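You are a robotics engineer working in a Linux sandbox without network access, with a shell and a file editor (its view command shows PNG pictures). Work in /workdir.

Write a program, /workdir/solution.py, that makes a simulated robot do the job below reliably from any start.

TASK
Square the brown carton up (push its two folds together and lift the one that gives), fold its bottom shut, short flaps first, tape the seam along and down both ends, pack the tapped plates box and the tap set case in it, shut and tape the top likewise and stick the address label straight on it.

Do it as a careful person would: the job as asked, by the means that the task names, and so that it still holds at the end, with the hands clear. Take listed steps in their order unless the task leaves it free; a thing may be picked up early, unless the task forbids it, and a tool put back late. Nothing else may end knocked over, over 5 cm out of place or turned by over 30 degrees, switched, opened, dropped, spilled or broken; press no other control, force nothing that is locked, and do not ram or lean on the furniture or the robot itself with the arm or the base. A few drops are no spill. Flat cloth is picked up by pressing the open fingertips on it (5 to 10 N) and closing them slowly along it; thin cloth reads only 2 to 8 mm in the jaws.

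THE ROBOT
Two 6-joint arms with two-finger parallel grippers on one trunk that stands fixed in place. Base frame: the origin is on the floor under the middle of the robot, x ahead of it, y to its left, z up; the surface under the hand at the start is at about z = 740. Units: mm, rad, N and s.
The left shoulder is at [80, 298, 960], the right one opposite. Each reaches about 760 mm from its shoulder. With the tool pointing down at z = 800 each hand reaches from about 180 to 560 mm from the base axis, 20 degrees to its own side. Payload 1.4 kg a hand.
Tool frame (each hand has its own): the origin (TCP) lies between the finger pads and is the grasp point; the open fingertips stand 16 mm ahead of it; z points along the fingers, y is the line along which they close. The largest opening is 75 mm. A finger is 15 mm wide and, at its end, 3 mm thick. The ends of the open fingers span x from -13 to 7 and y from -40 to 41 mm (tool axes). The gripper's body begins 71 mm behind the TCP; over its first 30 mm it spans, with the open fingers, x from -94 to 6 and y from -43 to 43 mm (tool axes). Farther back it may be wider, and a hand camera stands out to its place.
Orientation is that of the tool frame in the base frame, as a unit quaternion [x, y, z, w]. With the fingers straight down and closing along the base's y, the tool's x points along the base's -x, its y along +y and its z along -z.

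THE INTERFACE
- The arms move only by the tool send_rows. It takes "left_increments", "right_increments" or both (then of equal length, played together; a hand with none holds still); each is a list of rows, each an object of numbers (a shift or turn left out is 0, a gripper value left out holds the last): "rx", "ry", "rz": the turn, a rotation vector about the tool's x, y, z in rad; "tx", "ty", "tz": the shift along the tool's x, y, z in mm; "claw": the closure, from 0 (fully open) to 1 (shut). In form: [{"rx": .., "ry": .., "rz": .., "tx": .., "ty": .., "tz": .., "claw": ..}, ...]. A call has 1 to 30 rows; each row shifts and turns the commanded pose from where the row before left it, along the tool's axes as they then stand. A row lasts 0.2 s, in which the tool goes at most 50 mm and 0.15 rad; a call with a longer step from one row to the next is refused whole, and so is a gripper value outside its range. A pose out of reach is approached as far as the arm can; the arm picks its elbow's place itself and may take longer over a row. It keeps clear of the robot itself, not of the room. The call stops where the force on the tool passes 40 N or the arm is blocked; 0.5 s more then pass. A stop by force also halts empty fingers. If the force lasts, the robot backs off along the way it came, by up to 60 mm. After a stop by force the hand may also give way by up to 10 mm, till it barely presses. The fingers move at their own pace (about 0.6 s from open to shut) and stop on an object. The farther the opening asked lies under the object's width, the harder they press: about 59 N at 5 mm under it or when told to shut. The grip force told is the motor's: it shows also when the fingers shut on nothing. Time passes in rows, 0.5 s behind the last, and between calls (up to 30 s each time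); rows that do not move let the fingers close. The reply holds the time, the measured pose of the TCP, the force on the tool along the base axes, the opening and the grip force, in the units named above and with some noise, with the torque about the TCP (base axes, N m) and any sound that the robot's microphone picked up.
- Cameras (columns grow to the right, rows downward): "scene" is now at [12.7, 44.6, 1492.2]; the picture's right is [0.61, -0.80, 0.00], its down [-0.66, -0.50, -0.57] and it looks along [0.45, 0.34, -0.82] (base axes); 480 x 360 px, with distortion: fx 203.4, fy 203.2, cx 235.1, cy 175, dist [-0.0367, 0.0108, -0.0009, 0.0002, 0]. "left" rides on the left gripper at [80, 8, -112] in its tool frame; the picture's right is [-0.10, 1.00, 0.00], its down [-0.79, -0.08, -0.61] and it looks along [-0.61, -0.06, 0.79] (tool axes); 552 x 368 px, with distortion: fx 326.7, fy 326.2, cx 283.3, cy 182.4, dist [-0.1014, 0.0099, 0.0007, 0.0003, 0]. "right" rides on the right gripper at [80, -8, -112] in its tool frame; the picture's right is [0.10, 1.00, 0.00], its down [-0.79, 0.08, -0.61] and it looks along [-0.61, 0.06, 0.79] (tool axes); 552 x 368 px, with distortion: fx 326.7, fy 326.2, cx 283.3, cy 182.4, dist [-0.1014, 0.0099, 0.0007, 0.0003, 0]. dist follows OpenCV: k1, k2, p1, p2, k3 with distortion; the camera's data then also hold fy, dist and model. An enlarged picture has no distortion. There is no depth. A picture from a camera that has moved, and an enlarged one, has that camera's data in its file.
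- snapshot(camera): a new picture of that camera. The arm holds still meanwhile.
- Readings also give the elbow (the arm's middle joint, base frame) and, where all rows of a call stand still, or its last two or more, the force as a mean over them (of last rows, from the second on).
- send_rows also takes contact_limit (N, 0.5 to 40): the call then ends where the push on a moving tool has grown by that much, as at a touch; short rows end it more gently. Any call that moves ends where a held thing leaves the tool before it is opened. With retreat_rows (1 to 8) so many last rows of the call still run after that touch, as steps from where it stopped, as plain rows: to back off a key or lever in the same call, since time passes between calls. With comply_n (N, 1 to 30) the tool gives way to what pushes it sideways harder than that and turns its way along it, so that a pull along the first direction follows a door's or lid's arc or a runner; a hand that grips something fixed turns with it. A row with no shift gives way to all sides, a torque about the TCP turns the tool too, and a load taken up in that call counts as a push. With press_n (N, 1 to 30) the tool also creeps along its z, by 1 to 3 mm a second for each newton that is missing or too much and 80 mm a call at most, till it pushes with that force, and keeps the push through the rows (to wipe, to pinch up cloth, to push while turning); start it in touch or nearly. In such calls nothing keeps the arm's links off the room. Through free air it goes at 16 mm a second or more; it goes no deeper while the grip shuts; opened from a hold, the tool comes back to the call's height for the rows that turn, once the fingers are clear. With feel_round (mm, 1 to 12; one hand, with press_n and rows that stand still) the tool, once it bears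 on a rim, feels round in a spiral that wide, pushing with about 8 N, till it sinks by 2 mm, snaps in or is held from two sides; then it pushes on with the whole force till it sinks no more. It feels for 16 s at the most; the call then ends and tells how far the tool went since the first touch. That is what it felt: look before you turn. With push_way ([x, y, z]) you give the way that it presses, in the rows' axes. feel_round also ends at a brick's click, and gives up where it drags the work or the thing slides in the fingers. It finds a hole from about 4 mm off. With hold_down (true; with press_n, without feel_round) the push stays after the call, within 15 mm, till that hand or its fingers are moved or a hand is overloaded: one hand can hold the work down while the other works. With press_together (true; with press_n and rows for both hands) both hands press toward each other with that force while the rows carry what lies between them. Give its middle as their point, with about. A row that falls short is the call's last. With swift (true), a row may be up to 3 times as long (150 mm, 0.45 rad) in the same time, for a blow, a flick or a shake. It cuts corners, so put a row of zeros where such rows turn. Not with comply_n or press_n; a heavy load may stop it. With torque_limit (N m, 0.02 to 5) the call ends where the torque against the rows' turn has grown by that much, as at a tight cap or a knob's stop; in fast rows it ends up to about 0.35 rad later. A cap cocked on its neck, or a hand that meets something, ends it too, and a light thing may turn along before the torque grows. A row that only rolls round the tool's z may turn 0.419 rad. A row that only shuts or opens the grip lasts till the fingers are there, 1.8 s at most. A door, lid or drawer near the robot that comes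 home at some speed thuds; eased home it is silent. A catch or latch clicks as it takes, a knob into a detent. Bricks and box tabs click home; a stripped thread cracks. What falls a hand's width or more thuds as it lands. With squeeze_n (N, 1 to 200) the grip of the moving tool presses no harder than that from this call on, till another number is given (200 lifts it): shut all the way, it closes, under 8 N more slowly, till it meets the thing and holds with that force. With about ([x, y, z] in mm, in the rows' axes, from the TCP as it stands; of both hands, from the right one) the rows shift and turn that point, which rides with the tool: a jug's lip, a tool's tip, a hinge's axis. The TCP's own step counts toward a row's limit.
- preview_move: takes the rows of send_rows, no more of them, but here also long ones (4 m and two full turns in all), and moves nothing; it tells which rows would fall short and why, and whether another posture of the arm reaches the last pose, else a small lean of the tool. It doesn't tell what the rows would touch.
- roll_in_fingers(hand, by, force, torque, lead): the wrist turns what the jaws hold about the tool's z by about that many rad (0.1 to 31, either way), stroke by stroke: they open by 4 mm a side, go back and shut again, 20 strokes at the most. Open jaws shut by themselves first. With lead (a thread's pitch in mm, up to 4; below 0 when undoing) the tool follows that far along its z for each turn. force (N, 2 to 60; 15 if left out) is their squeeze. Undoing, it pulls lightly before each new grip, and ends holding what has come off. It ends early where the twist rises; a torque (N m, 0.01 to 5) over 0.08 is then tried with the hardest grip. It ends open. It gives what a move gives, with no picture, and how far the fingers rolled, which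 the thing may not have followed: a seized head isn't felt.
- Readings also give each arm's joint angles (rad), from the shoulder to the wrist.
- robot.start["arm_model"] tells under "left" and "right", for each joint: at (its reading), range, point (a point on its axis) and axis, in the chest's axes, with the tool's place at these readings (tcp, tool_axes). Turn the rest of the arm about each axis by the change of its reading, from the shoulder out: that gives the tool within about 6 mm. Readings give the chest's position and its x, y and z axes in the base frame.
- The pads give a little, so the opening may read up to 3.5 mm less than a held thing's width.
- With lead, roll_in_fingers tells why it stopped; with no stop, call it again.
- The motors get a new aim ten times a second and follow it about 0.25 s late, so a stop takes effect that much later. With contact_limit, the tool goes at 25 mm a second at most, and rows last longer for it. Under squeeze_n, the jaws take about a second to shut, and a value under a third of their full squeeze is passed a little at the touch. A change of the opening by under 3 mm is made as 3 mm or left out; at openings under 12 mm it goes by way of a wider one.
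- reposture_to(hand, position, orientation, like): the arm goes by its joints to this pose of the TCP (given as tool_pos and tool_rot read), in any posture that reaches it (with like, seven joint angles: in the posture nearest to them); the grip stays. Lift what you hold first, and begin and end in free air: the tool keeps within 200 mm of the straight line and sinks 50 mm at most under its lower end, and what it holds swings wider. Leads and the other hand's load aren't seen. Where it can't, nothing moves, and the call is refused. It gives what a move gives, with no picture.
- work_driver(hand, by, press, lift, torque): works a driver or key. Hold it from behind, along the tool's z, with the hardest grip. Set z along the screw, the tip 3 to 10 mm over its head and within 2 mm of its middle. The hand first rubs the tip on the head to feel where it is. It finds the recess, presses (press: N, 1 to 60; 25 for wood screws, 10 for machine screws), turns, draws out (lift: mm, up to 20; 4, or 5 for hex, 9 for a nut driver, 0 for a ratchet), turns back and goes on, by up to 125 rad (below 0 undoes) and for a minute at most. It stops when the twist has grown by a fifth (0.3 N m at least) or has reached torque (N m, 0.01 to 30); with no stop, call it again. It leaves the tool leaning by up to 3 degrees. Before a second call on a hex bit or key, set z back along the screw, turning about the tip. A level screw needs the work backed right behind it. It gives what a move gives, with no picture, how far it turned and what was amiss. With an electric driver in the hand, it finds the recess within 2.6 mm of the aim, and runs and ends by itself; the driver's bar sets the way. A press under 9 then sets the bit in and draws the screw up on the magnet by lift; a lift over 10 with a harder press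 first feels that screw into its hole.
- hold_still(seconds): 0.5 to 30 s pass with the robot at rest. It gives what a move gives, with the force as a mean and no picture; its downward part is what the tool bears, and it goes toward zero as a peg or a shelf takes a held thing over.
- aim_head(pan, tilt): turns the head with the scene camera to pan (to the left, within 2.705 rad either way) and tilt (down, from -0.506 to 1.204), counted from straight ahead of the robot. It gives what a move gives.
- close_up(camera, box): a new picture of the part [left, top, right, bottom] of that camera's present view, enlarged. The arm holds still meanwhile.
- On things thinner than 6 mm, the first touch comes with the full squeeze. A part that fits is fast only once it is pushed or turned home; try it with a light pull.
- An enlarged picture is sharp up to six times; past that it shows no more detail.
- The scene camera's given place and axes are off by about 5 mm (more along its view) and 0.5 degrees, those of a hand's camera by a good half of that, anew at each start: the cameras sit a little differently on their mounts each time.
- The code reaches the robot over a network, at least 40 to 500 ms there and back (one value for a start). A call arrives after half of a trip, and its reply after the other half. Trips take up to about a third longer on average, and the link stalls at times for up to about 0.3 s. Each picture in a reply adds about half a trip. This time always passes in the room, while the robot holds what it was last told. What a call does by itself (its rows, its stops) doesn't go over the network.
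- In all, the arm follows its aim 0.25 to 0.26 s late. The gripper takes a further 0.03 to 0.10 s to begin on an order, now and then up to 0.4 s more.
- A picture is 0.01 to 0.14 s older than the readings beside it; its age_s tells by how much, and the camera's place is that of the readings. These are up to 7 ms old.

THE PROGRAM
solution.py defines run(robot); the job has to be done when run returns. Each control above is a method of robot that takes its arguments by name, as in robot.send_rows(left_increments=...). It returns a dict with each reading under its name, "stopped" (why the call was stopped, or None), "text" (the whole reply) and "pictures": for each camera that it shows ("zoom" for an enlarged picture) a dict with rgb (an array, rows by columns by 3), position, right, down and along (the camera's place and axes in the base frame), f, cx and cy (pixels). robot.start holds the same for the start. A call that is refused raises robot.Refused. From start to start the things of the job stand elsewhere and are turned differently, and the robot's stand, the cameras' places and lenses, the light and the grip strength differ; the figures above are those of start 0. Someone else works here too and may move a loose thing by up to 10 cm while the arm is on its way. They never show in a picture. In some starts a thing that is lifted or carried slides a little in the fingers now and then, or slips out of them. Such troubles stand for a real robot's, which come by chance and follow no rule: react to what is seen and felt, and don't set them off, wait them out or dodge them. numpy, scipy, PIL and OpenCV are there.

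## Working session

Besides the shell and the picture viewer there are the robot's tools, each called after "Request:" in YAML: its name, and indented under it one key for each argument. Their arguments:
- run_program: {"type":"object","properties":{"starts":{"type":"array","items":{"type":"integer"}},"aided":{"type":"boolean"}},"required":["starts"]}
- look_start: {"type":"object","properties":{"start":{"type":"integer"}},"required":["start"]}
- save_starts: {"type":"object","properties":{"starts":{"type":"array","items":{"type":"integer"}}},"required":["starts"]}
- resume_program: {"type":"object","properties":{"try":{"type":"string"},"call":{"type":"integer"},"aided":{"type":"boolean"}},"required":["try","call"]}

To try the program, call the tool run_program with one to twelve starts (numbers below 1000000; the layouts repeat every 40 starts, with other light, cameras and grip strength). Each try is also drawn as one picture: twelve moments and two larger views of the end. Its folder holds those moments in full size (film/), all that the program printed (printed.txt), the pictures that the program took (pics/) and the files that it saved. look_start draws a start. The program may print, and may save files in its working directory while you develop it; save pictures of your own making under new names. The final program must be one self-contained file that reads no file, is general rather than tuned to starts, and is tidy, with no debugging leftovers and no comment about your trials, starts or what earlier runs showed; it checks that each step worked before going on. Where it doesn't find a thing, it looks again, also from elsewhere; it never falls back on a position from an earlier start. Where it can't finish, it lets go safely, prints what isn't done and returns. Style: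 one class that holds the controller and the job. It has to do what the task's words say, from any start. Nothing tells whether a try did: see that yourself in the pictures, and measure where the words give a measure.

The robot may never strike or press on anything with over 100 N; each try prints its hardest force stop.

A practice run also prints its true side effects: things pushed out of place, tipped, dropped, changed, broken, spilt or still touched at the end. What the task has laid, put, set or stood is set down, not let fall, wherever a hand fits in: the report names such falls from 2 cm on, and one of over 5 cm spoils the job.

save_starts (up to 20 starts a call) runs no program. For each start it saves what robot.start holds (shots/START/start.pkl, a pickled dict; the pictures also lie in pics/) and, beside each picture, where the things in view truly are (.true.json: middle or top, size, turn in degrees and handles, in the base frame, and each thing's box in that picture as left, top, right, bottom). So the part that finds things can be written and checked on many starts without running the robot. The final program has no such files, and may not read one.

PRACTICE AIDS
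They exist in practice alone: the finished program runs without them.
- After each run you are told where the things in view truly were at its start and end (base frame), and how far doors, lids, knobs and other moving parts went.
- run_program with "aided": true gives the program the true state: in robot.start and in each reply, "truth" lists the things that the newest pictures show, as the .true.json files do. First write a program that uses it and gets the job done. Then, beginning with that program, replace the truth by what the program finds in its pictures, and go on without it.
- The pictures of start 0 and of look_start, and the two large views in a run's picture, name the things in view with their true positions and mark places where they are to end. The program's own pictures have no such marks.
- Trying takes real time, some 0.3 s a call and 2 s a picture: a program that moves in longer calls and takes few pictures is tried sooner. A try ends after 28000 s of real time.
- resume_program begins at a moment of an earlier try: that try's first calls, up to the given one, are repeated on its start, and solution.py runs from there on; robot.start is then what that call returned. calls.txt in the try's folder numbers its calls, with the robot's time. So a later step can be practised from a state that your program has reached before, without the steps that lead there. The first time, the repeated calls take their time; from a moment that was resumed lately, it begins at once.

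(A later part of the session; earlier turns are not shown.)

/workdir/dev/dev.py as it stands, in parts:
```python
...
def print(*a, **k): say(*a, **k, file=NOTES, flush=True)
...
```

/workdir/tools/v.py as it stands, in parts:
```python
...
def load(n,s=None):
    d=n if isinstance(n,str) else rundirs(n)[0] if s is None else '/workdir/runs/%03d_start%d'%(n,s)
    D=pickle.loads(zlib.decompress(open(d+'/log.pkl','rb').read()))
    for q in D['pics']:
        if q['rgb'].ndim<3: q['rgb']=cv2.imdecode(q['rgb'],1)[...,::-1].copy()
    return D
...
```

```bash
cd /workdir && cat build && cat exp/d5.py && cat tools/v.py | head -80
```

```text
#!/usr/bin/env python3
"""build [final] | [-r RUN[_startS] KEY] exp files"""
import sys,glob,pickle,zlib,base64,os,py_compile
os.chdir('/workdir');a=sys.argv[1:]
s=''.join(open(f).read() for f in sorted(glob.glob('prog/*.py')))
open('/tmp/prog.py','w').write(s)
if a!=['final']:
    res,off,key=None,0,None
    if a and a[0]=='-r':
        d=glob.glob('runs/%s*'%a[1])[0] if '_' not in a[1] else 'runs/'+a[1]
        D=pickle.loads(zlib.decompress(open(glob.glob(d+'/**/log.pkl',recursive=True)[0],'rb').read()))
        key=int(a[2]) if a[2].isdigit() else a[2]
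        off,state,readings=D['saved'][key];res=base64.b64encode(zlib.compress(pickle.dumps((state,readings)))).decode()
        print('resume',os.path.basename(d),off);a=a[3:]
    s+='\n\nRESUME, OFFSET, FIRST = %r, %d, %r\n'%(res,off,key)+open('dev/dev.py').read()+''.join(open(f).read() for f in a)
open('solution.py','w').write(s);py_compile.compile('solution.py',doraise=True)
def experiment(p):
    first=FIRST or 0;bad=[]
    for k,(task,step) in list(enumerate(p.steps()))[first:LAST]:
        ENDS[:]=['bottom']*(k in (4,5,6))+['top']*(k in (11,12,13))
        def logged():
            try: step()
            except Exception as e:
                bad.append('%d#%d %s'%(k+1,len(LOG)+OFFSET,str(e)[:45]))
                print('  #%d'%(len(LOG)+OFFSET),*['%s:%d' % (f.name, f.lineno) for f in traceback.extract_tb(e.__traceback__)[1:]],tcarton());raise
        ok=p.attempt(logged)
        p.checkpoint(k+1)
        if k==0: errors(p)
        else: print('key',k+1,'#%d'%(len(LOG)+OFFSET),tcarton(),tlabel() if k>14 else '')
        if not ok: break
    say('DONE' if ok else 'FAILED '+task,bad)
LAST=99
import sys,json,pickle,glob,os,zlib,time
exec(compile(''.join(open(f).read() for f in sorted(glob.glob('/workdir/prog/*.py'))),'/tmp/prog.py','exec'))
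open('/tmp/prog.py','w').write(''.join(open(f).read() for f in sorted(glob.glob('/workdir/prog/*.py'))))
np.set_printoptions(precision=1,suppress=True,linewidth=200)
def rundirs(n): return sorted(glob.glob('/workdir/runs/%03d_*'%n),key=lambda d:int(d.split('start')[1]))
def load(n,s=None):
    d=n if isinstance(n,str) else rundirs(n)[0] if s is None else '/workdir/runs/%03d_start%d'%(n,s)
    D=pickle.loads(zlib.decompress(open(d+'/log.pkl','rb').read()))
    for q in D['pics']:
        if q['rgb'].ndim<3: q['rgb']=cv2.imdecode(q['rgb'],1)[...,::-1].copy()
    return D
def tile(ims,cols,out='/workdir/view/a.png',scale=1):
    ims=[i['rgb'] if isinstance(i,dict) else i for i in ims]
    ims=[np.uint8(i*255) if i.dtype==bool else np.uint8(np.clip(i,0,255)) for i in ims]
    H=max(i.shape[0] for i in ims);W=max(i.shape[1] for i in ims)
    M=np.zeros((((len(ims)+cols-1)//cols)*H,cols*W,3),np.uint8)
    for k,i in enumerate(ims): M[k//cols*H:k//cols*H+i.shape[0],k%cols*W:k%cols*W+i.shape[1]]=i if i.ndim==3 else i[...,None]
    cv2.imwrite(out,cv2.resize(M[:,:,::-1],None,fx=scale,fy=scale,interpolation=cv2.INTER_AREA if scale<1 else cv2.INTER_CUBIC))
def draw(p,solid,im=None,col=(0,255,255),hid=True):
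    im=p['rgb'].copy() if im is None else im
    if hid: cv2.drawContours(im,cv2.findContours(np.uint8(p['hidden']),cv2.RETR_LIST,cv2.CHAIN_APPROX_NONE)[0],-1,(255,0,255),1)
    for c in (corners(solid) if solid else []): cv2.polylines(im,[cv2.convexHull(np.int32(np.clip(project(p,c),-9999,9999)*16))],True,col,1,cv2.LINE_AA,4)
    return im
def packer(D,key='end'):
    n,state,readings=D['saved'][key];p=Packer(type('S',(),{'start':readings}));p.__dict__.update(pickle.loads(state));return p
def layout(s):
    T={}
    for f in glob.glob('/workdir/shots/%d/pics/*.true.json'%s):
        for t in json.load(open(f))['things']: T[t['name'].replace('brown carton ','')]=t
    return T
def rect(p,F,hx,hy,s=3,grid=10):
    U,V=np.meshgrid(np.arange(-hx,hx,1/s),np.arange(hy,-hy,-1/s));uv=project(p,at(F,np.stack([U,V,0*U],-1))).astype(np.float32)
    im=cv2.remap(p['rgb'],uv[...,0],uv[...,1],cv2.INTER_CUBIC)
    if grid:
        g=im.copy();g[(hy%grid)*s::grid*s]=g[:,(hx%grid)*s::grid*s]=(0,255,255);g[hy*s]=g[:,hx*s]=(255,0,0);im=cv2.addWeighted(im,.7,g,.3,0)
    return im
def spots(P,cols=4,scale=.6):
    ims=[]
    for q in P:
        im=draw(q,None)
        for name,state,fit,*_ in q.get('spots',[]): draw(q,shape(name,state),im);cv2.putText(im,'%s %.2f'%(q['n'],fit),(5,25),0,.8,(255,0,0),2)
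        ims.append(im)
    tile(ims,cols,scale=scale)
def trace(D,who,hands=(L,R),F=np.eye(4),most=14,skip=0):
    n=0
    for i,l in enumerate(D['log']):
        if who in l['who'] and l['control'] in('send_rows','hold_still'):
            n+=1
            if n<=skip: continue
            if n>most+skip: break
            print(i+1+D['offset'],l['who'][-1],*['%s %s d%s F%s o%.0f'%(h[0],at(inv(F)@l['tool'][h],TIP),(at(l['aim'][h],TIP)-at(l['tool'][h],TIP))@F[:3,:3],(vec(*l[h+'_wrist_force'])@F[:3,:3]).round(),l[h+'_opening']) for h in hands])
def tc(l):
    T={t['name'].replace('brown carton ',''):t for t in l.get('truth') or []}
    w=[abs(T[k]['now']-180*(k[0]=='b')) for k in ('left wall','right wall','back wall') if k in T]
    for a,b in (('left wall','right wall'),('brown carton','back wall')):
        if a in T and b in T: return '%s y%s t%s w%s'%(np.add(T[a]['centre'],T[b]['centre'])/2,'brown carton' in T and wrapped(T['brown carton']['yaw']+90,180),T.get('brown carton',{}).get('tilt'),np.round(w[:1],1))
    return 'w%s'%w[:1]
def trace(D,who,hands=(L,R),F=np.eye(4),most=14,skip=0,since=0):
    n=0
    for i,l in enumerate(D['log']):
        if who in l['who'] and l['control'] in('send_rows','hold_still') and i+1+D['offset']>=since:
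            n+=1
            if n<=skip: continue
            if n>most+skip: break
            I=lambda v:str(np.round(v).astype(int).tolist()).replace(', ',' ')
            print(i+1+D['offset'],l['who'][-1],*['%s%s d%s F%s o%.0f'%(h[0],I(at(inv(F)@l['tool'][h],TIP)),I((at(l['aim'][h],TIP)-at(l['tool'][h],TIP))@F[:3,:3]),I(vec(*l[h+'_wrist_force'])@F[:3,:3]),l[h+'_opening']) for h in hands],tc(l))
def taping(D,since=0,most=16):
    n=0;st=None
    for i,l in enumerate(D['log']):
        k=i+1+D['offset']
        if k<since or 'roll' not in l['who']: continue
        if st is None: st=[q for q in D['pics'] if q['n']<k][-1]['things']['carton'];F=lid(st);print(st[:3])
        G=l['tool'][R]@inv(TAPING_GRIP);A=l['aim'][R]@inv(TAPING_GRIP);I=lambda v:str(np.round(v).astype(int).tolist()).replace(', ',' ')
        T={t['name']:t for t in l.get('truth') or []};g=T.get('red tape gun')
        print(k,'roller',I(at(inv(F),G[:3,3])),'d',I((A-G)[:3,3]@F[:3,:3]),'F',I(vec(*l['right_wrist_force'])@F[:3,:3]),'handle err',g and I((g['handles'][0]-at(G,(-235,33,0)))@F[:3,:3]),l.get('heard') or '',tc(l)[:22])
        n+=1
        if n>=most: break
def lifting(D,most=12):
    for n in [i+1+D['offset'] for i,l in enumerate(D['log']) if 'lift_fold' in l['who'] and 'lift_fold' not in D['log'][i-1]['who']]:
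        st=[q for q in D['pics'] if q['n']<n][-1]['things']['carton'];F=on_table(st);o=[]
```

```bash
cd /workdir && ls runs | tail -10 && ls runs/088* && cat runs/088*/notes.txt; cat runs/088*/printed.txt | head -20; python3 - <<'E'
exec(open('tools/v.py').read())
D=load(88)
last=None
for i,l in enumerate(D['log']):
    w='>'.join(l['who'][-4:])
    T={t['name']:t for t in l.get('truth') or []};g=T.get('red tape gun')
    if w!=last: print(i+1+D['offset'],w,l['control'],round(l['right_opening']),g and (np.round(g['centre']),g.get('yaw'),g.get('tilt')),l.get('heard') or '',l.get('stopped') or '')
    last=w
E
```

```text
084_start55
085_start55
086_start1
087_start49
087_start55
087_start56
087_start57
087_start58
087_start59
088_start42
calls.txt
film
film.png
log.pkl
notes.txt
pics
printed.txt
solution.py
key 7 #629 [415.  -49.5 856. ] yaw 59 tilt 90 wall [87.4] [90, 90, 90, 90] 
calls 94 pics 31 cpu 13
DONE []Traceback (most recent call last):
  File "<stdin>", line 7, in <module>
KeyError: 'right_opening'
```

```bash
cd /workdir && python3 - <<'E'
exec(open('tools/v.py').read())
D=load(88)
last=None
for i,l in enumerate(D['log']):
    w='>'.join(l['who'][-4:])
    T={t['name']:t for t in l.get('truth') or []};g=T.get('red tape gun')
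    if w!=last: print(i+1+D['offset'],w,l['control'],round(l.get('right_opening',-1)),g and (np.round(g['centre']),g.get('yaw'),g.get('tilt')),l.get('heard') or '',l.get('stopped') or '')
    last=w
E
```

```text
541 closely>view>picture>picture close_up -1 (array([ 525., -325.,  767.]), 126.0, 176)  
543 taped>view>picture>picture close_up -1 (array([ 525., -325.,  767.]), 126.0, 176)  
544 overview>view>picture>picture close_up -1 (array([ 525., -325.,  767.]), 126.0, 176)  
545 closely>view>picture>picture close_up -1 (array([ 525., -325.,  767.]), 126.0, 176)  
549 take_gun>find_gun>find>turn_head aim_head 75 (array([ 525., -325.,  767.]), 126.0, 176)  
550 find>turn_head>picture>picture snapshot -1 (array([ 525., -325.,  767.]), 126.0, 176)  
551 overview>view>picture>picture close_up -1 (array([ 525., -325.,  767.]), 126.0, 176)  
552 closely>view>picture>picture close_up -1 (array([ 525., -325.,  767.]), 126.0, 176)  
556 take_gun>find_gun>find>turn_head aim_head 75 (array([ 525., -325.,  767.]), 126.0, 176)  
557 find>turn_head>picture>picture snapshot -1 (array([ 525., -325.,  767.]), 126.0, 176)  
558 overview>view>picture>picture close_up -1 (array([ 525., -325.,  767.]), 126.0, 176)  
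559 closely>view>picture>picture close_up -1 (array([ 525., -325.,  767.]), 126.0, 176)  
563 take_gun>find_gun>find>turn_head aim_head 75 (array([ 525., -325.,  767.]), 126.0, 176)  
564 find>turn_head>picture>picture snapshot -1 (array([ 525., -325.,  767.]), 126.0, 176)  
565 turn_gun_over>pick>approach>travel send_rows 75 (array([ 525., -325.,  767.]), 126.0, 176)  
566 still_there>still_there>picture>picture snapshot -1 (array([ 525., -325.,  767.]), 126.0, 176)  
567 find_gun>turn_gun_over>pick>move send_rows 52 (array([ 525., -325.,  767.]), 126.0, 176)  
568 find_gun>turn_gun_over>pick>grip send_rows 22 (array([ 524., -327.,  768.]), 126.0, 177)  
569 find_gun>turn_gun_over>pick>move send_rows 22 (array([ 518., -323.,  782.]), 126.0, 174)  
570 take_gun>find_gun>turn_gun_over>move send_rows 22 (array([ 590., -397.,  909.]), 48.0, 92)  
571 take_gun>find_gun>turn_gun_over>grip send_rows 22 (array([ 590., -395.,  909.]), 48.0, 92)  
572 take_gun>find_gun>turn_gun_over>travel send_rows 22 (array([ 432., -374.,  889.]), 38.0, 59)  
573 take_gun>find_gun>turn_gun_over>move send_rows 22 (array([ 446., -365.,  874.]), 37.0, 54)  
574 take_gun>find_gun>turn_gun_over>grip send_rows 22 (array([ 446., -365.,  873.]), 37.0, 54)  
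575 take_gun>find_gun>turn_gun_over>move send_rows 22 (array([ 396., -401.,  773.]), 40.0, 6)  
576 find_gun>turn_gun_over>release>grip send_rows 42 (array([ 393., -404.,  769.]), 40.0, 0)  
577 find_gun>turn_gun_over>release>move send_rows 42 (array([ 393., -404.,  769.]), 40.0, 0)  
578 find_gun>find>stand_clear>travel send_rows 42 (array([ 393., -404.,  769.]), 40.0, 0)  
579 closely>view>picture>picture close_up -1 (array([ 393., -404.,  769.]), 40.0, 0)  
580 take_gun>pick>approach>travel send_rows 75 (array([ 393., -404.,  769.]), 40.0, 0)  
581 still_there>still_there>picture>picture snapshot -1 (array([ 393., -404.,  769.]), 40.0, 0)  
582 tape>take_gun>pick>move send_rows 52 (array([ 392., -404.,  770.]), 40.0, 1)  
583 tape>take_gun>pick>grip send_rows 22 (array([ 394., -402.,  770.]), 41.0, 1)  
584 tape>take_gun>pick>move send_rows 22 (array([ 393., -401.,  803.]), 41.0, 1)  
585 tape>run_tape>approach>travel send_rows 22 (array([ 393., -401.,  803.]), 41.0, 1)  
586 still_there>view>picture>picture close_up -1 (array([ 393., -401.,  803.]), 41.0, 1)  
587 logged>tape>run_tape>move send_rows 22 (array([ 393., -401.,  803.]), 41.0, 1)  
588 tape>run_tape>bear_down>move send_rows 22 (array([ 393., -401.,  803.]), 41.0, 1)  
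591 logged>tape>run_tape>travel send_rows 22 (array([ 530., -291.,  969.]), 156.0, 73)  
593 tape>run_tape>roll>move send_rows 22 (array([ 588., -154.,  982.]), 161.0, 89)  
599 logged>tape>run_tape>move send_rows 22 (array([ 522., -109., 1056.]), 142.0, 90)  
600 logged>tape>run_tape>travel send_rows 22 (array([ 522., -109., 1056.]), 143.0, 90)  
601 logged>tape>run_tape>move send_rows 22 (array([ 521., -108., 1056.]), 144.0, 90)  
602 tape>run_tape>bear_down>move send_rows 22 (array([ 521., -108., 1056.]), 145.0, 90)  
607 tape>run_tape>roll>move send_rows 22 (array([ 392.,  -32., 1066.]), -32.0, 90) rip, rip, rip, rip, rip, rip 
616 logged>tape>run_tape>move send_rows 22 (array([ 254.,   50., 1094.]), -33.0, 89)  
617 tape>run_tape>stand_clear>travel send_rows 22 (array([ 254.,   50., 1094.]), -33.0, 89)  
618 logged>tape>put>travel send_rows 22 (array([ 474., -291., 1054.]), 82.0, 44)  
620 logged>tape>put>move send_rows 22 (array([ 391., -410.,  781.]), 50.0, 1)  
622 tape>put>release>grip send_rows 42 (array([ 390., -412.,  769.]), 50.0, 0)  
623 tape>put>release>move send_rows 42 (array([ 390., -412.,  769.]), 50.0, 0)  
624 tape>find>stand_clear>travel send_rows 42 (array([ 390., -412.,  769.]), 50.0, 0)  
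625 closely>view>picture>picture close_up -1 (array([ 390., -412.,  769.]), 50.0, 0)  
627 taped>view>picture>picture close_up -1 (array([ 390., -412.,  769.]), 50.0, 0)  
628 logged>tape>taped>travel send_rows 75 None  
629 tape>taped>picture>picture snapshot -1 None  
630 _run_code>blind>picture>picture close_up -1 None  
631 _run_module_as_main>_run_code>blind>travel send_rows 75 None  
633 _run_module_as_main>_run_code>blind aim_head 75 None  
634 _run_code>blind>picture>picture snapshot -1 None  
```

View /workdir/runs/088_start42/film.png

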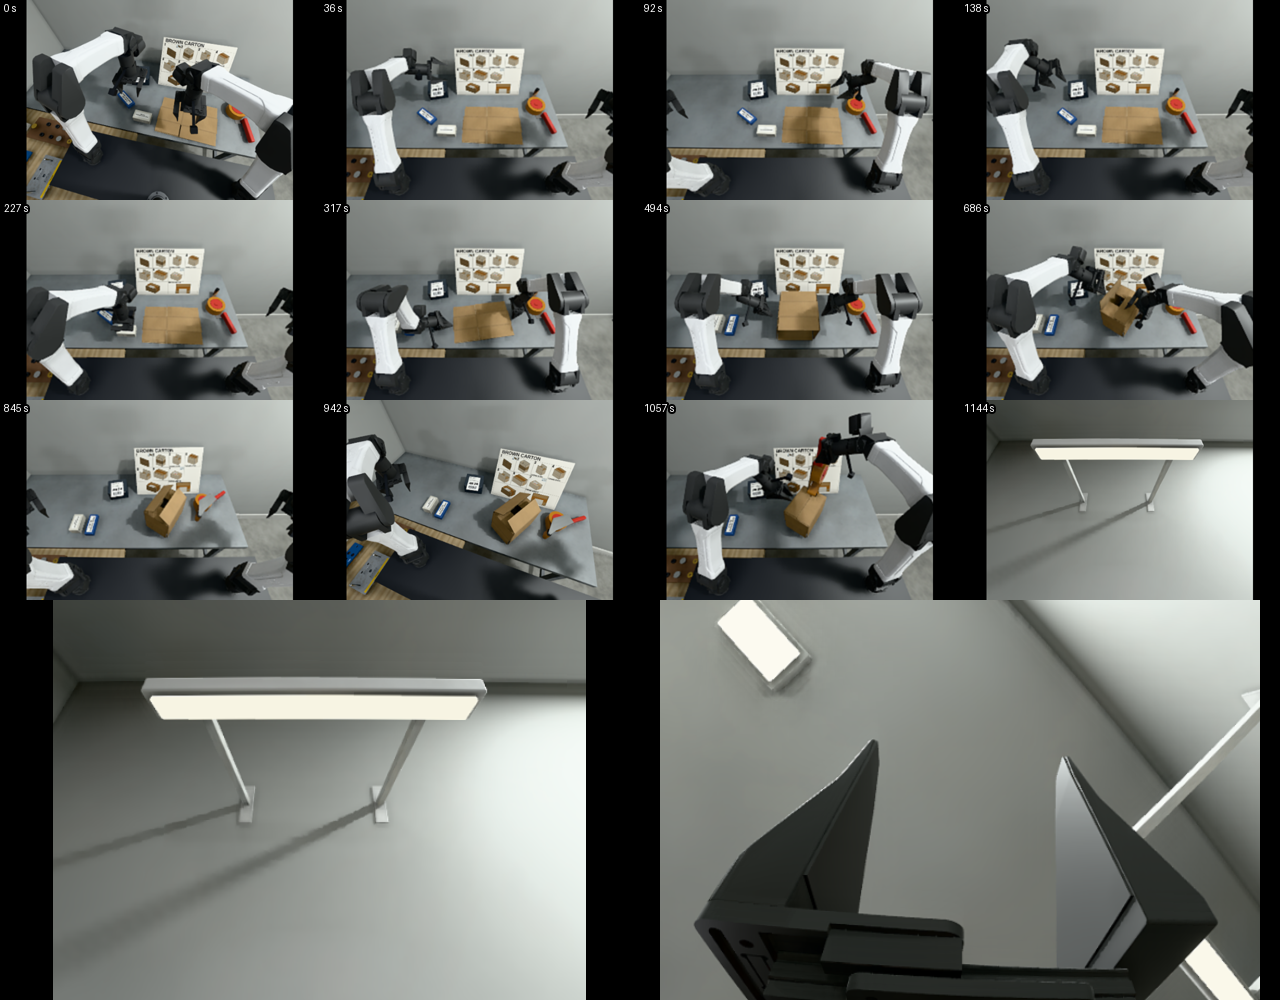

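```bash
cd /workdir && cat prog/10_geometry.py prog/15_poses.py
```

```text
"""Squares a flat carton up, tapes its bottom, packs two items, tapes its top and labels it.

Lengths are in mm, forces in N, joint angles in rad and all other angles in degrees.
A pose is a 4 x 4 matrix; a solid is a list of boxes, each a pose with its three half sizes.
"""
import itertools

import cv2
import numpy as np
from scipy.ndimage import (binary_dilation, binary_erosion, binary_fill_holes, binary_opening,
                           distance_transform_edt, map_coordinates)
from scipy.optimize import least_squares
from scipy.spatial.distance import cdist
from scipy.spatial.transform import Rotation

L, R = 'left', 'right'
SIDE = {L: 1, R: -1}
OTHER = {L: R, R: L}
TABLE = 740.0
AHEAD, LEFT, UP = np.eye(3)
CORNERS = np.array(list(itertools.product((-1, 1), repeat=3)))
EDGES = np.argwhere(np.triu(CORNERS @ CORNERS.T == 1))


# Geometry

def vec(*parts):
    return np.array(parts, float)


def norm(v):
    return np.linalg.norm(v, axis=-1)


def cross(a, b):
    return a[..., (1, 2, 0)] * b[..., (2, 0, 1)] - a[..., (2, 0, 1)] * b[..., (1, 2, 0)]


def unit(v):
    return np.asarray(v, float) / norm(v)


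def sin(angle):
    return np.sin(np.radians(angle))


def cos(angle):
    return np.cos(np.radians(angle))


def bearing(v):
    return np.degrees(np.arctan2(v[1], v[0]))


def wrapped(angle, period=360):
    return (angle + period / 2) % period - period / 2


def rx(angle):
    c, s = cos(angle), sin(angle)
    return np.array([[1, 0, 0], [0, c, -s], [0, s, c]])


def ry(angle):
    c, s = cos(angle), sin(angle)
    return np.array([[c, 0, s], [0, 1, 0], [-s, 0, c]])


def rz(angle):
    c, s = cos(angle), sin(angle)
    return np.array([[c, -s, 0], [s, c, 0], [0, 0, 1]])


def turn(degrees):
    return cv2.Rodrigues(np.radians(degrees))[0]


def rotvec(rot):
    return Rotation.from_matrix(rot[:3, :3]).as_rotvec()


def pose(place=(0, 0, 0), rot=np.eye(3)):
    T = np.eye(4)
    T[:3, 3], T[:3, :3] = place, rot
    return T


def nudge(shift_and_turn):
    return pose(shift_and_turn[:3], turn(shift_and_turn[3:]))


def inv(T):
    return pose(-T[:3, :3].T @ T[:3, 3], T[:3, :3].T)


def at(T, points):
    return np.asarray(points, float) @ T[:3, :3].T + T[:3, 3]


def shifted(T, by):
    return pose(T[:3, 3] + by, T[:3, :3])


def between(A, B, part):
    return pose(A[:3, 3] + part * (B[:3, 3] - A[:3, 3]), A[:3, :3] @ turn(np.degrees(rotvec(inv(A) @ B)) * part))


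def axes(z, x):
    """Tool orientation with the fingers along z and the camera's side toward x."""
    z = unit(z)
    x = unit(x - np.dot(x, z) * z)
    return np.column_stack([x, cross(z, x), z])


def placed(T, solid):
    return [(T @ B, half) for B, half in solid]


def corners(solid):
    return np.array([at(B, CORNERS * half) for B, half in solid])


def balls_of(solid, step=20):
    """Points all through a solid, as balls without a radius."""
    grids = [at(B, list(itertools.product(*[np.linspace(-h, h, 2 + int(2 * h / step)) for h in half])))
             for B, half in solid]
    return np.pad(np.vstack(grids), ((0, 0), (0, 1)))


def gap(balls, solid):
    """The least distance of balls (x, y, z, radius) from a solid; below 0 where they reach into it."""
    frames, halves = np.array([B for B, _ in solid]), np.array([half for _, half in solid])
    out = abs((balls[:, :3] - frames[:, None, :3, 3]) @ frames[:, :3, :3]) - halves[:, None]
    return (norm(np.maximum(out, 0)) + np.minimum(out.max(-1), 0) - balls[:, 3]).min()


# The arms

JOINT_LOW = vec(-2.58, -1.535, 0.035, -1.535, -1.535, -2.059)
JOINT_HIGH = vec(2.58, 2.059, 3.054, 1.535, 1.535, 2.059)
UPPER_ARM, FOREARM, FOREARM_BEND = 264.0, np.hypot(245.0, 60.0), np.arctan2(60.0, 245.0)
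STIFFNESS = vec(250, 250, 250, 14, 13, 9) * 1000  # of the motors, N mm a rad
SAG = np.radians(vec(0, 0.04, 0.04, 0.35, 0.35, 0)) / 1000  # of the links behind the motors, rad a N mm
TIP, CAMERA = vec(0, 0, 15), vec(80, 0, -112)
OPEN_TIPS = np.array([(6.7, -39, 16), (6.7, 39, 16)])


def base(hand):
    return vec(60, 300 * SIDE[hand], 960)


def arm_points(hand, q):
    """Shoulder, elbow, the wrist's pitch and yaw joints, and the tool's pose."""
    d = np.degrees(q)
    M = rz(d[0])
    shoulder = base(hand) + 20 * M[:, 0]
    M = M @ ry(d[1])
    elbow = shoulder + UPPER_ARM * M[:, 2]
    M = M @ ry(d[2] - 90)
    pitch = elbow + M @ vec(245, 0, 60)
    M = M @ ry(d[3])
    yaw = pitch + 74 * M[:, 0]
    M = M @ rz(d[4]) @ rx(d[5])
    return shoulder, elbow, pitch, yaw, pose(yaw + M @ vec(166.3, 0, -44), M @ ry(90))


def fk(hand, q):
    return arm_points(hand, q)[4]


def ik(hand, T):
    """Joint angles for a tool pose; out of reach, the elbow is straight."""
    wrist = at(T, (-44, 0, -166.3)) - base(hand)
    q0 = np.arctan2(wrist[1], wrist[0])
    M = rz(-np.degrees(q0)) @ T[:3, :3] @ ry(-90)
    slope = np.arctan2(-M[2, 0], M[0, 0])
    r, z = np.hypot(wrist[0], wrist[1]) - 20 - 74 * np.cos(slope), wrist[2] + 74 * np.sin(slope)
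    bend = np.arccos(np.clip((r * r + z * z - UPPER_ARM ** 2 - FOREARM ** 2) / (2 * UPPER_ARM * FOREARM), -1, 1))
    q1 = np.arctan2(r, z) - np.arctan2(FOREARM * np.sin(bend), UPPER_ARM + FOREARM * np.cos(bend))
    q2 = bend + FOREARM_BEND
    return vec(q0, q1, q2, slope - q1 - q2 + np.pi / 2, np.arcsin(np.clip(M[1, 0], -1, 1)),
               np.arctan2(-M[1, 2], M[1, 1]))


def torques(hand, q, point, force):
    """Joint torques with which the arm puts a force on the world at a point."""
    shoulder, elbow, pitch, yaw, T = arm_points(hand, q)
    side = vec(-np.sin(q[0]), np.cos(q[0]), 0)
    origins = np.array([base(hand), shoulder, elbow, pitch, yaw, yaw])
    joints = np.array([UP, side, side, side, cross(unit(yaw - pitch), side), T[:3, 2]])
    return (joints * cross(point - origins, force)).sum(1)


def sag(hand, q):
    """How far each link hangs behind its motor under the arm's own weight."""
    arm = 14 * (2 * UPPER_ARM * np.sin(q[1]) + FOREARM * np.sin(q[1] + q[2] - FOREARM_BEND))
    return SAG * (torques(hand, q, at(fk(hand, q), (-42, 0, -123)), UP * 14) - arm * np.eye(6)[1])


def loaded(hand, T, *loads):
    """The command under which the soft arm stands at T while it exerts the loads (point, force)."""
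    q = ik(hand, T)
    return fk(hand, q + sum(torques(hand, q, point, force) for point, force in loads) * (1 / STIFFNESS + SAG))


def tip_pose(point, rot, tip=TIP):
    return pose(point - rot @ tip, rot)


def eased(hand, T, tip=TIP):
    """The pose, leant outward about a fingertip as far as the arm needs to reach it in comfort."""
    point = at(T, tip)
    side = unit(cross(point - base(hand), UP))
    for lean in range(60):
        leant = tip_pose(point, turn(side * lean) @ T[:3, :3], tip)
        q = ik(hand, leant)
        if q[2] > 0.7 and q[3] < 1.42:
            break
    return leant


FINGER = np.array([(x, y, z, 0)
                   for z, back, thick in ((15, -5, 2), (0, -17, 4.5), (-13, -28, 7), (-28, -42, 15),
                                          (-42, -55, 22), (-56, -97, 30))
                   for x in np.linspace(back, 7, 2 + (7 - back) // 24) for y in (0, thick)])
PALM = np.array([(x, y, -84, 15) for x in (-81, -56, -32, -7) for y in (-31, 0, 31)]
                + [(-44, 0, z, 30) for z in (-115, -135, -155)] + [(-85, 0, -108, 14)]
                + [(x, 0, -125, 5) for x in range(-5, 75, 12)] + [(87, 0, -122, 19)])
RAIL = [(pose((-44, 0, -80)), vec(52, 46, 12))]


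def arm_balls(hand, q, opening):
    """The arm and its hand as balls, the fingers first."""
    shoulder, elbow, pitch, yaw, T = arm_points(hand, q)
    finger = FINGER + (0, opening / 2, 0, 0)
    tool = np.vstack([finger, finger * (1, -1, 1, 1), PALM])
    tool[:, :3] = at(T, tool[:, :3])
    side = vec(-np.sin(q[0]), np.cos(q[0]), 0)
    back = cross(unit(yaw - pitch), side)
    links = ([(*(yaw + back * k), 37) for k in (0, 30, 55)] + [(*(pitch + side * k), 33) for k in (-15, 15)]
             + [(*((pitch + yaw) / 2 + back * 30), 30)]
             + [(*point, 36) for point in np.linspace(elbow, pitch, 8)]
             + [(*point, 42) for point in np.linspace(shoulder, elbow, 7)[2:]])
    return np.vstack([tool, links])


# The things. Each has a state that begins with x, y and yaw.

ROBOT = [(pose((0, 0, 600)), vec(148, 400, 293)), (pose((-110, 0, 1200)), vec(110, 110, 400))]
TABLE_TOP = [(pose((500, 0, TABLE - 50)), vec(600, 1200, 50))]
ITEMS = {'tap set case': vec(125, 50, 28), 'tapped plates box': vec(100, 52, 45)}
ITEM_WEIGHT, ITEM_SQUEEZE = 1.5, 22
LABEL, LABEL_LEVEL = vec(114, 76, 0.2), 815.0
LEAFLET_LEAN = 31
HALF_LENGTH, HALF_WIDTH, LONG_HINGE, SHORT_HINGE, FLAP, CARD = 102, 72, 46, 42, 70, 3.6
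HALF_FLAT = 172
LONG_REST = 53  # the fold to which a long flap springs back
# The carton's state goes on with its roll about its length (0 standing), its shear (88 when flat) and
# the folds of the flaps at the end that is up when it stands, and at the other.
ROLL, SHEAR, UPPER, LOWER = 3, 4, slice(5, 9), slice(9, 13)
FAR_LONG, NEAR_LONG, LEFT_SHORT, RIGHT_SHORT = range(4)


def form(roll=0, shear=0, upper=0, lower=0):
    return np.r_[roll, shear, np.ones(4) * upper, np.ones(4) * lower]


def on_table(state, height=0.0):
    return pose((state[0], state[1], TABLE + height), rz(state[2]))


def carton_frame(state):
    """The middle of the walls, with x across the carton, y along it and z toward its upper end."""
    lying = max(HALF_WIDTH * cos(state[SHEAR]), 4.5) + CARD / 2
    standing = LONG_HINGE + max(FLAP * cos(state[LOWER][0]), CARD / 2)
    return on_table(state, lying if state[ROLL] else standing) @ pose(rot=ry(state[ROLL]))


def walls(shear):
    """For each wall its pose in the carton's frame, with x outward, its half length and its half height."""
    length, width = vec(HALF_LENGTH, HALF_WIDTH) - 2 * (1 - cos(shear))
    across = vec(max(width * cos(shear), 4.5), width * sin(shear), 0)
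    return [(pose(across), length, LONG_HINGE), (pose(-across, rz(180)), length, LONG_HINGE),
            (pose(LEFT * length, rz(90 + shear)), width, SHORT_HINGE),
            (pose(-LEFT * length, rz(270 + shear)), width, SHORT_HINGE)]


def hinge(state, flap):
    """The middle of an upper flap's crease, with x out of the carton."""
    wall, _, height = walls(state[SHEAR])[flap]
    return carton_frame(state) @ wall @ pose(UP * height)


def carton_solid(state):
    solid = []
    for (wall, half, height), upper, lower in zip(walls(state[SHEAR]), state[UPPER], state[LOWER]):
        solid.append((wall, vec(CARD / 2, half, height)))
        for end, fold in ((1, upper), (-1, lower)):
            flap = wall @ pose(UP * end * height, ry(-end * fold)) @ pose(UP * end * FLAP / 2)
            solid.append((flap, vec(CARD / 2, half - 3, FLAP / 2)))
    return placed(carton_frame(state), solid)


# The gun's frame lies in its roller, with x along the handle and y toward the side of the roll.
ROLLER, TAPE_ROLL, GUN_MIDDLE, GUN_WEIGHT = 12, vec(-109, 58, 0), vec(-120, 48, 0), 4.0
GUN_HANDLE = [(pose((-235, 33, 0)), vec(64, 11, 15))]
GUN_HUB = [(pose(TAPE_ROLL + UP * 25, rz(angle)), vec(35, 9.4, 0.5)) for angle in range(0, 180, 30)]
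# Of a gun that lies upside down, its side plate leaves only these red parts in view.
GUN_UNDERSIDE = [(pose((-250, 33, 7)), vec(41, 11, 15))] + [
    (pose(TAPE_ROLL + (0, 14 + depth, -25)), vec(half, depth, 0.5)) for half, depth in ((31, 3), (24, 8), (11, 11))]
GUN_HEAD = ([(pose(), vec(12, 12, 27)), (pose((-40, 25, 0)), vec(32, 22, 28))]
            + [(pose(TAPE_ROLL, rz(angle)), vec(54, 22, 27)) for angle in range(0, 180, 45)])


def gun_frame(state):
    """For the gun lying on the table; its state gives the middle of the roll, and goes on with 180 if upside down."""
    return on_table(state, 29) @ pose(rot=rx(state[ROLL])) @ pose(-TAPE_ROLL)


def leaflet_frame(state):
    """The middle of the sheet, with z out of its face; its state gives the middle of its foot."""
    return on_table(state, 3) @ pose(rot=ry(LEAFLET_LEAN - 90)) @ pose((150, 0, 0))


def shape(name, state):
    """The part of a thing that is known by its colour."""
    if name == 'carton':
        return carton_solid(state)
    if name == 'gun':
        return placed(gun_frame(state), GUN_UNDERSIDE if state[ROLL] else GUN_HANDLE + GUN_HUB)
    if name == 'label':
        return [(on_table(state, LABEL_LEVEL - TABLE), LABEL / 2)]
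    if name == 'leaflet':
        return [(leaflet_frame(state), vec(148.5, 210, 1))]
    return [(on_table(state, ITEMS[name][2] / 2), ITEMS[name] / 2)]


def bulk(name, state):
    """The room that a thing takes, with its feeder or stand."""
    if name == 'gun':
        return placed(gun_frame(state), GUN_HANDLE + GUN_HEAD)
    if name == 'label':
        return shape(name, state) + [(on_table(state) @ pose((26, 0, 37)), vec(59, 60, 37))]
    if name == 'leaflet':
        return [(leaflet_frame(state) @ pose((0, 0, -40)), vec(150, 210, 41))]
    return shape(name, state)



def frame(name, state):
    return gun_frame(state) if name == 'gun' else shape(name, state)[0][0]


LOADS = {name: balls_of(solid, 30)[:, :3] for name, solid in [
    ('gun', GUN_HANDLE + GUN_HEAD), ('label', [(pose(), LABEL / 2)]),
    *((name, [(pose(), size / 2)]) for name, size in ITEMS.items())]}


# How the hands meet the things

PACKED = {'tap set case': (30, 14), 'tapped plates box': (-28, -17)}  # place across the carton, lean of the hand
GRIP_WIDTH = {'gun': 22, **{name: size[1] for name, size in ITEMS.items()}}


def item_grip(name, end, offset, pitch=0):
    """The tool's pose in an item's frame, off its middle and pitched toward the camera's side."""
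    height = ITEMS[name][2]
    point = vec(offset, 0, height / 2 - min(height / 2 - 1, 20))
    return pose(rot=rz(end)) @ tip_pose(point, axes((-sin(pitch), 0, -cos(pitch)), AHEAD))


def in_carton(state, name, lift=0):
    """An item's frame over its place in the carton, tilted so that the hand clears the flaps."""
    (across, lean), (_, half_width, half_height) = PACKED[name], ITEMS[name] / 2
    height = 8 + half_height * cos(lean) + half_width * abs(sin(lean))
    return on_table(state, height + lift) @ pose((across, 27, 0), ry(-lean) @ rz(90))


def gun_grip(along, pitch, end):
    """The tool's pose in the gun's frame; at the end 180 the camera's side is toward the roller."""
    return pose((along - 235, 33, -3), ry(180 - pitch) @ rz(end))


CARRYING_GRIPS = [gun_grip(35, pitch, end) for end in (0, 180) for pitch in (0, 15, -15, 30)]
TAPING_GRIP = gun_grip(42, 28, 180)


def lid(state):
    """The middle of the standing carton's upper face, with y along the seam."""
    return carton_frame(state) @ pose(UP * (LONG_HINGE + CARD / 2))


def gun_on(state, along, height, slope):
    """The gun's frame in the plane of the seam; its handle rises at a slope toward the end where the tape ends."""
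    return lid(state) @ pose((0, along, height), axes(-AHEAD, vec(0, -cos(slope), -sin(slope))))


def seam_hold(state, height, force=0):
    """The left hand's open fingertips on both long flaps."""
    T = eased(L, lid(state) @ tip_pose(vec(0, 55, height), axes((0, -0.5, -0.87), LEFT)))
    return loaded(L, T, (at(T, TIP), -UP * force))


def side_hold(state, back, force=0):
    """The left hand's open fingertips on the far long flap, out of the gun's way."""
    T = lid(state) @ tip_pose(vec(53, 30, 1), rz(17) @ axes((-sin(33), 0, -cos(33)), UP), vec(-4, 0, 15 + back))
    return loaded(L, T, (at(T, TIP), -UP * force))


def end_outlook(state):
    """The pose from which the right hand's camera sees the end that is turned away from the robot."""
    eye = vec(-160, -185, 125)
    return lid(state) @ tip_pose(eye, axes(vec(0, -HALF_LENGTH, -30) - eye, UP) @ rz(150) @ ry(22), CAMERA)


def label_grip(pitch, side):
    """The tool's pose in the label's frame: the fingers above and below its near edge, the camera to a side."""
    return tip_pose(vec(14 - LABEL[0] / 2, 0, 0), axes((cos(pitch), 0, -sin(pitch)), LEFT * side))


def label_place(state):
    """The label's frame on the carton: lengthwise on one half of the top, as the leaflet shows it."""
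    return lid(state) @ pose((24, 0, 0), rz(-90))


def laying(state, side, angle, back=0):
    """The left hand with the label, which rises at an angle from its far edge on the carton."""
    return label_place(state) @ pose((99 - 99 * cos(angle) - back, 0, 4 + 99 * sin(angle))) @ label_grip(26, side)


def dabbing(state, along, across=0, height=0, force=0):
    """The right hand's shut fingertips on the label."""
    T = eased(R, label_place(state) @ tip_pose(vec(along, across, height + 4), axes((-0.3, 0.4, -0.87), -LEFT)))
    return loaded(R, T, (at(T, TIP), -UP * force))


def edge_holds(state, station, spare, heights):
    """Shut fingertips on the table at both folds of the flat carton, to slide it."""
    return {hand: eased(hand, on_table(state) @ tip_pose(vec(station, side * (HALF_FLAT + spare), height),
                                                         axes((0, -0.1 * side, -1), -AHEAD)))
            for (hand, side), height in zip(SIDE.items(), np.ones(2) * heights)}


def fold_holds(state, angle=0, radius=120, back=0, height=0):
    """Shut fingertips at the lying carton's folds: the left one a stop, the right one raising its wall."""
    C = on_table(state, height) @ pose((-10, (HALF_WIDTH - 2) * sin(state[SHEAR]), 0))
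    point = vec(0, -HALF_LENGTH - radius * cos(angle), radius * sin(angle))
    return {L: C @ tip_pose(vec(0, HALF_LENGTH + 5 + back, 2), axes((0, -sin(52), -cos(52)), -AHEAD) @ ry(-20)),
            R: eased(R, C @ tip_pose(point, axes((0, 0.3 - angle / 900, -1), -AHEAD)))}


def fold_squeeze(state, height, tilt, force):
    """The right hand pushing along the flat carton, which is tilted up about its left fold."""
    along = rz(state[2]) @ (0, cos(tilt), -sin(tilt))
    point = at(on_table(state, height), (-10, HALF_FLAT + 3, 0)) - along * (2 * HALF_FLAT + 2)
    return loaded(R, eased(R, tip_pose(point, rz(state[2]) @ axes((0, 0.3, -1), -AHEAD))), (point, along * force))


def wall_pinch(point, yaw, spare=0, force=0, tilt=50):
    """Shut fingertips on both end walls, to slide the carton. The right one is higher, which keeps it square."""
    poses = {}
    for hand, side in SIDE.items():
        inward = rz(yaw) @ LEFT * -side
        tip = point - inward * (HALF_LENGTH + 1.5 + spare) - UP * side * 5
        rot = axes((0, -side * sin(tilt), -cos(tilt)), -AHEAD)
        rot = rz(0.65 * yaw) @ rot if yaw * side > 0 else rot @ rz(yaw / 2)
        corner = vec(6 * np.clip(rot[:, 0] @ inward * 10, -1, 1), 0, 15)
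        poses[hand] = loaded(hand, eased(hand, tip_pose(tip, rot, corner)), (tip, inward * force))
    return poses


def wall_grip(point, yaw, roll, spare=0, force=0):
    """Shut fingertips nearly square to both end walls, where their pads grip; rolled about the line between them."""
    poses = {}
    for hand, side in SIDE.items():
        inward = rz(yaw) @ LEFT * -side
        tip = point - inward * (HALF_LENGTH + 3 + spare) - UP * side * 3
        arm = bearing(tip - inward * 178 + AHEAD * 40 - base(hand))
        heading = side * max(side * yaw, side * arm - 1)
        rot = rz(heading) @ axes((0, -side * sin(79), -cos(79)), -AHEAD) @ rz(-side * roll)
        poses[hand] = loaded(hand, tip_pose(tip, rot), (tip, inward * force))
    return poses


def facing(x, y):
    """The x, y and yaw of a carton that both hands can grip so at a place."""
    return vec(x, y, bearing((x - base(L)[0], y)))


def across_hinge(hand, H, tilt, lean):
    """Orientation of fingers that close across a hinge, tilted outward and leant back toward their arm."""
    along = H[:3, 1] * np.sign(H[:3, 1] @ {L: (0.25, -1, 0), R: (1, 0.4, 0)}[hand])
    return axes((-H[:3, 0] * sin(tilt) - UP * cos(tilt)) * cos(lean) + along * sin(lean), -along)


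def flap_pinch(hand, H, height, out=0):
    """Fingers astride a standing flap."""
    return eased(hand, tip_pose(at(H, (out, 0, height)), across_hinge(hand, H, 0, 24)))


def short_pinches(state, hands, height):
    return {hand: flap_pinch(hand, hinge(state, {L: LEFT_SHORT, R: RIGHT_SHORT}[hand]), height) for hand in hands}


def flap_point(H, angle):
    """The point of a flap's outer face that is pushed, and the way of the push."""
    flap = H @ pose(rot=ry(-angle))
    return at(flap, (CARD / 2, 0, np.interp(angle, (40, 90), (55, 45)))), -flap[:3, 0]


def on_flap(hand, H, angle, opening=70, tilt=28, lean=0, force=0):
    """The inner one of two open fingers on a flap's outer face."""
    point, way = flap_point(H, angle)
    rot = across_hinge(hand, H, tilt, lean)
    tip = vec(0, -np.sign(rot[:, 1] @ H[:3, 0]) * (opening / 2 + 2), 15)
    return loaded(hand, eased(hand, tip_pose(point, rot, tip), tip), (point, way * force))


def astride(H, angle, opening):
    """The left hand astride the far long flap, with its inner finger on the short flap of a hinge."""
    rot = H[:3, :3] @ axes((-sin(8), 0, -cos(8)), AHEAD)
    return tip_pose(flap_point(H, angle)[0], rot, (-3, -opening / 2, 15))


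def together(poses):
    return {hand: [pair[hand] for pair in poses] for hand in poses[0]}
```

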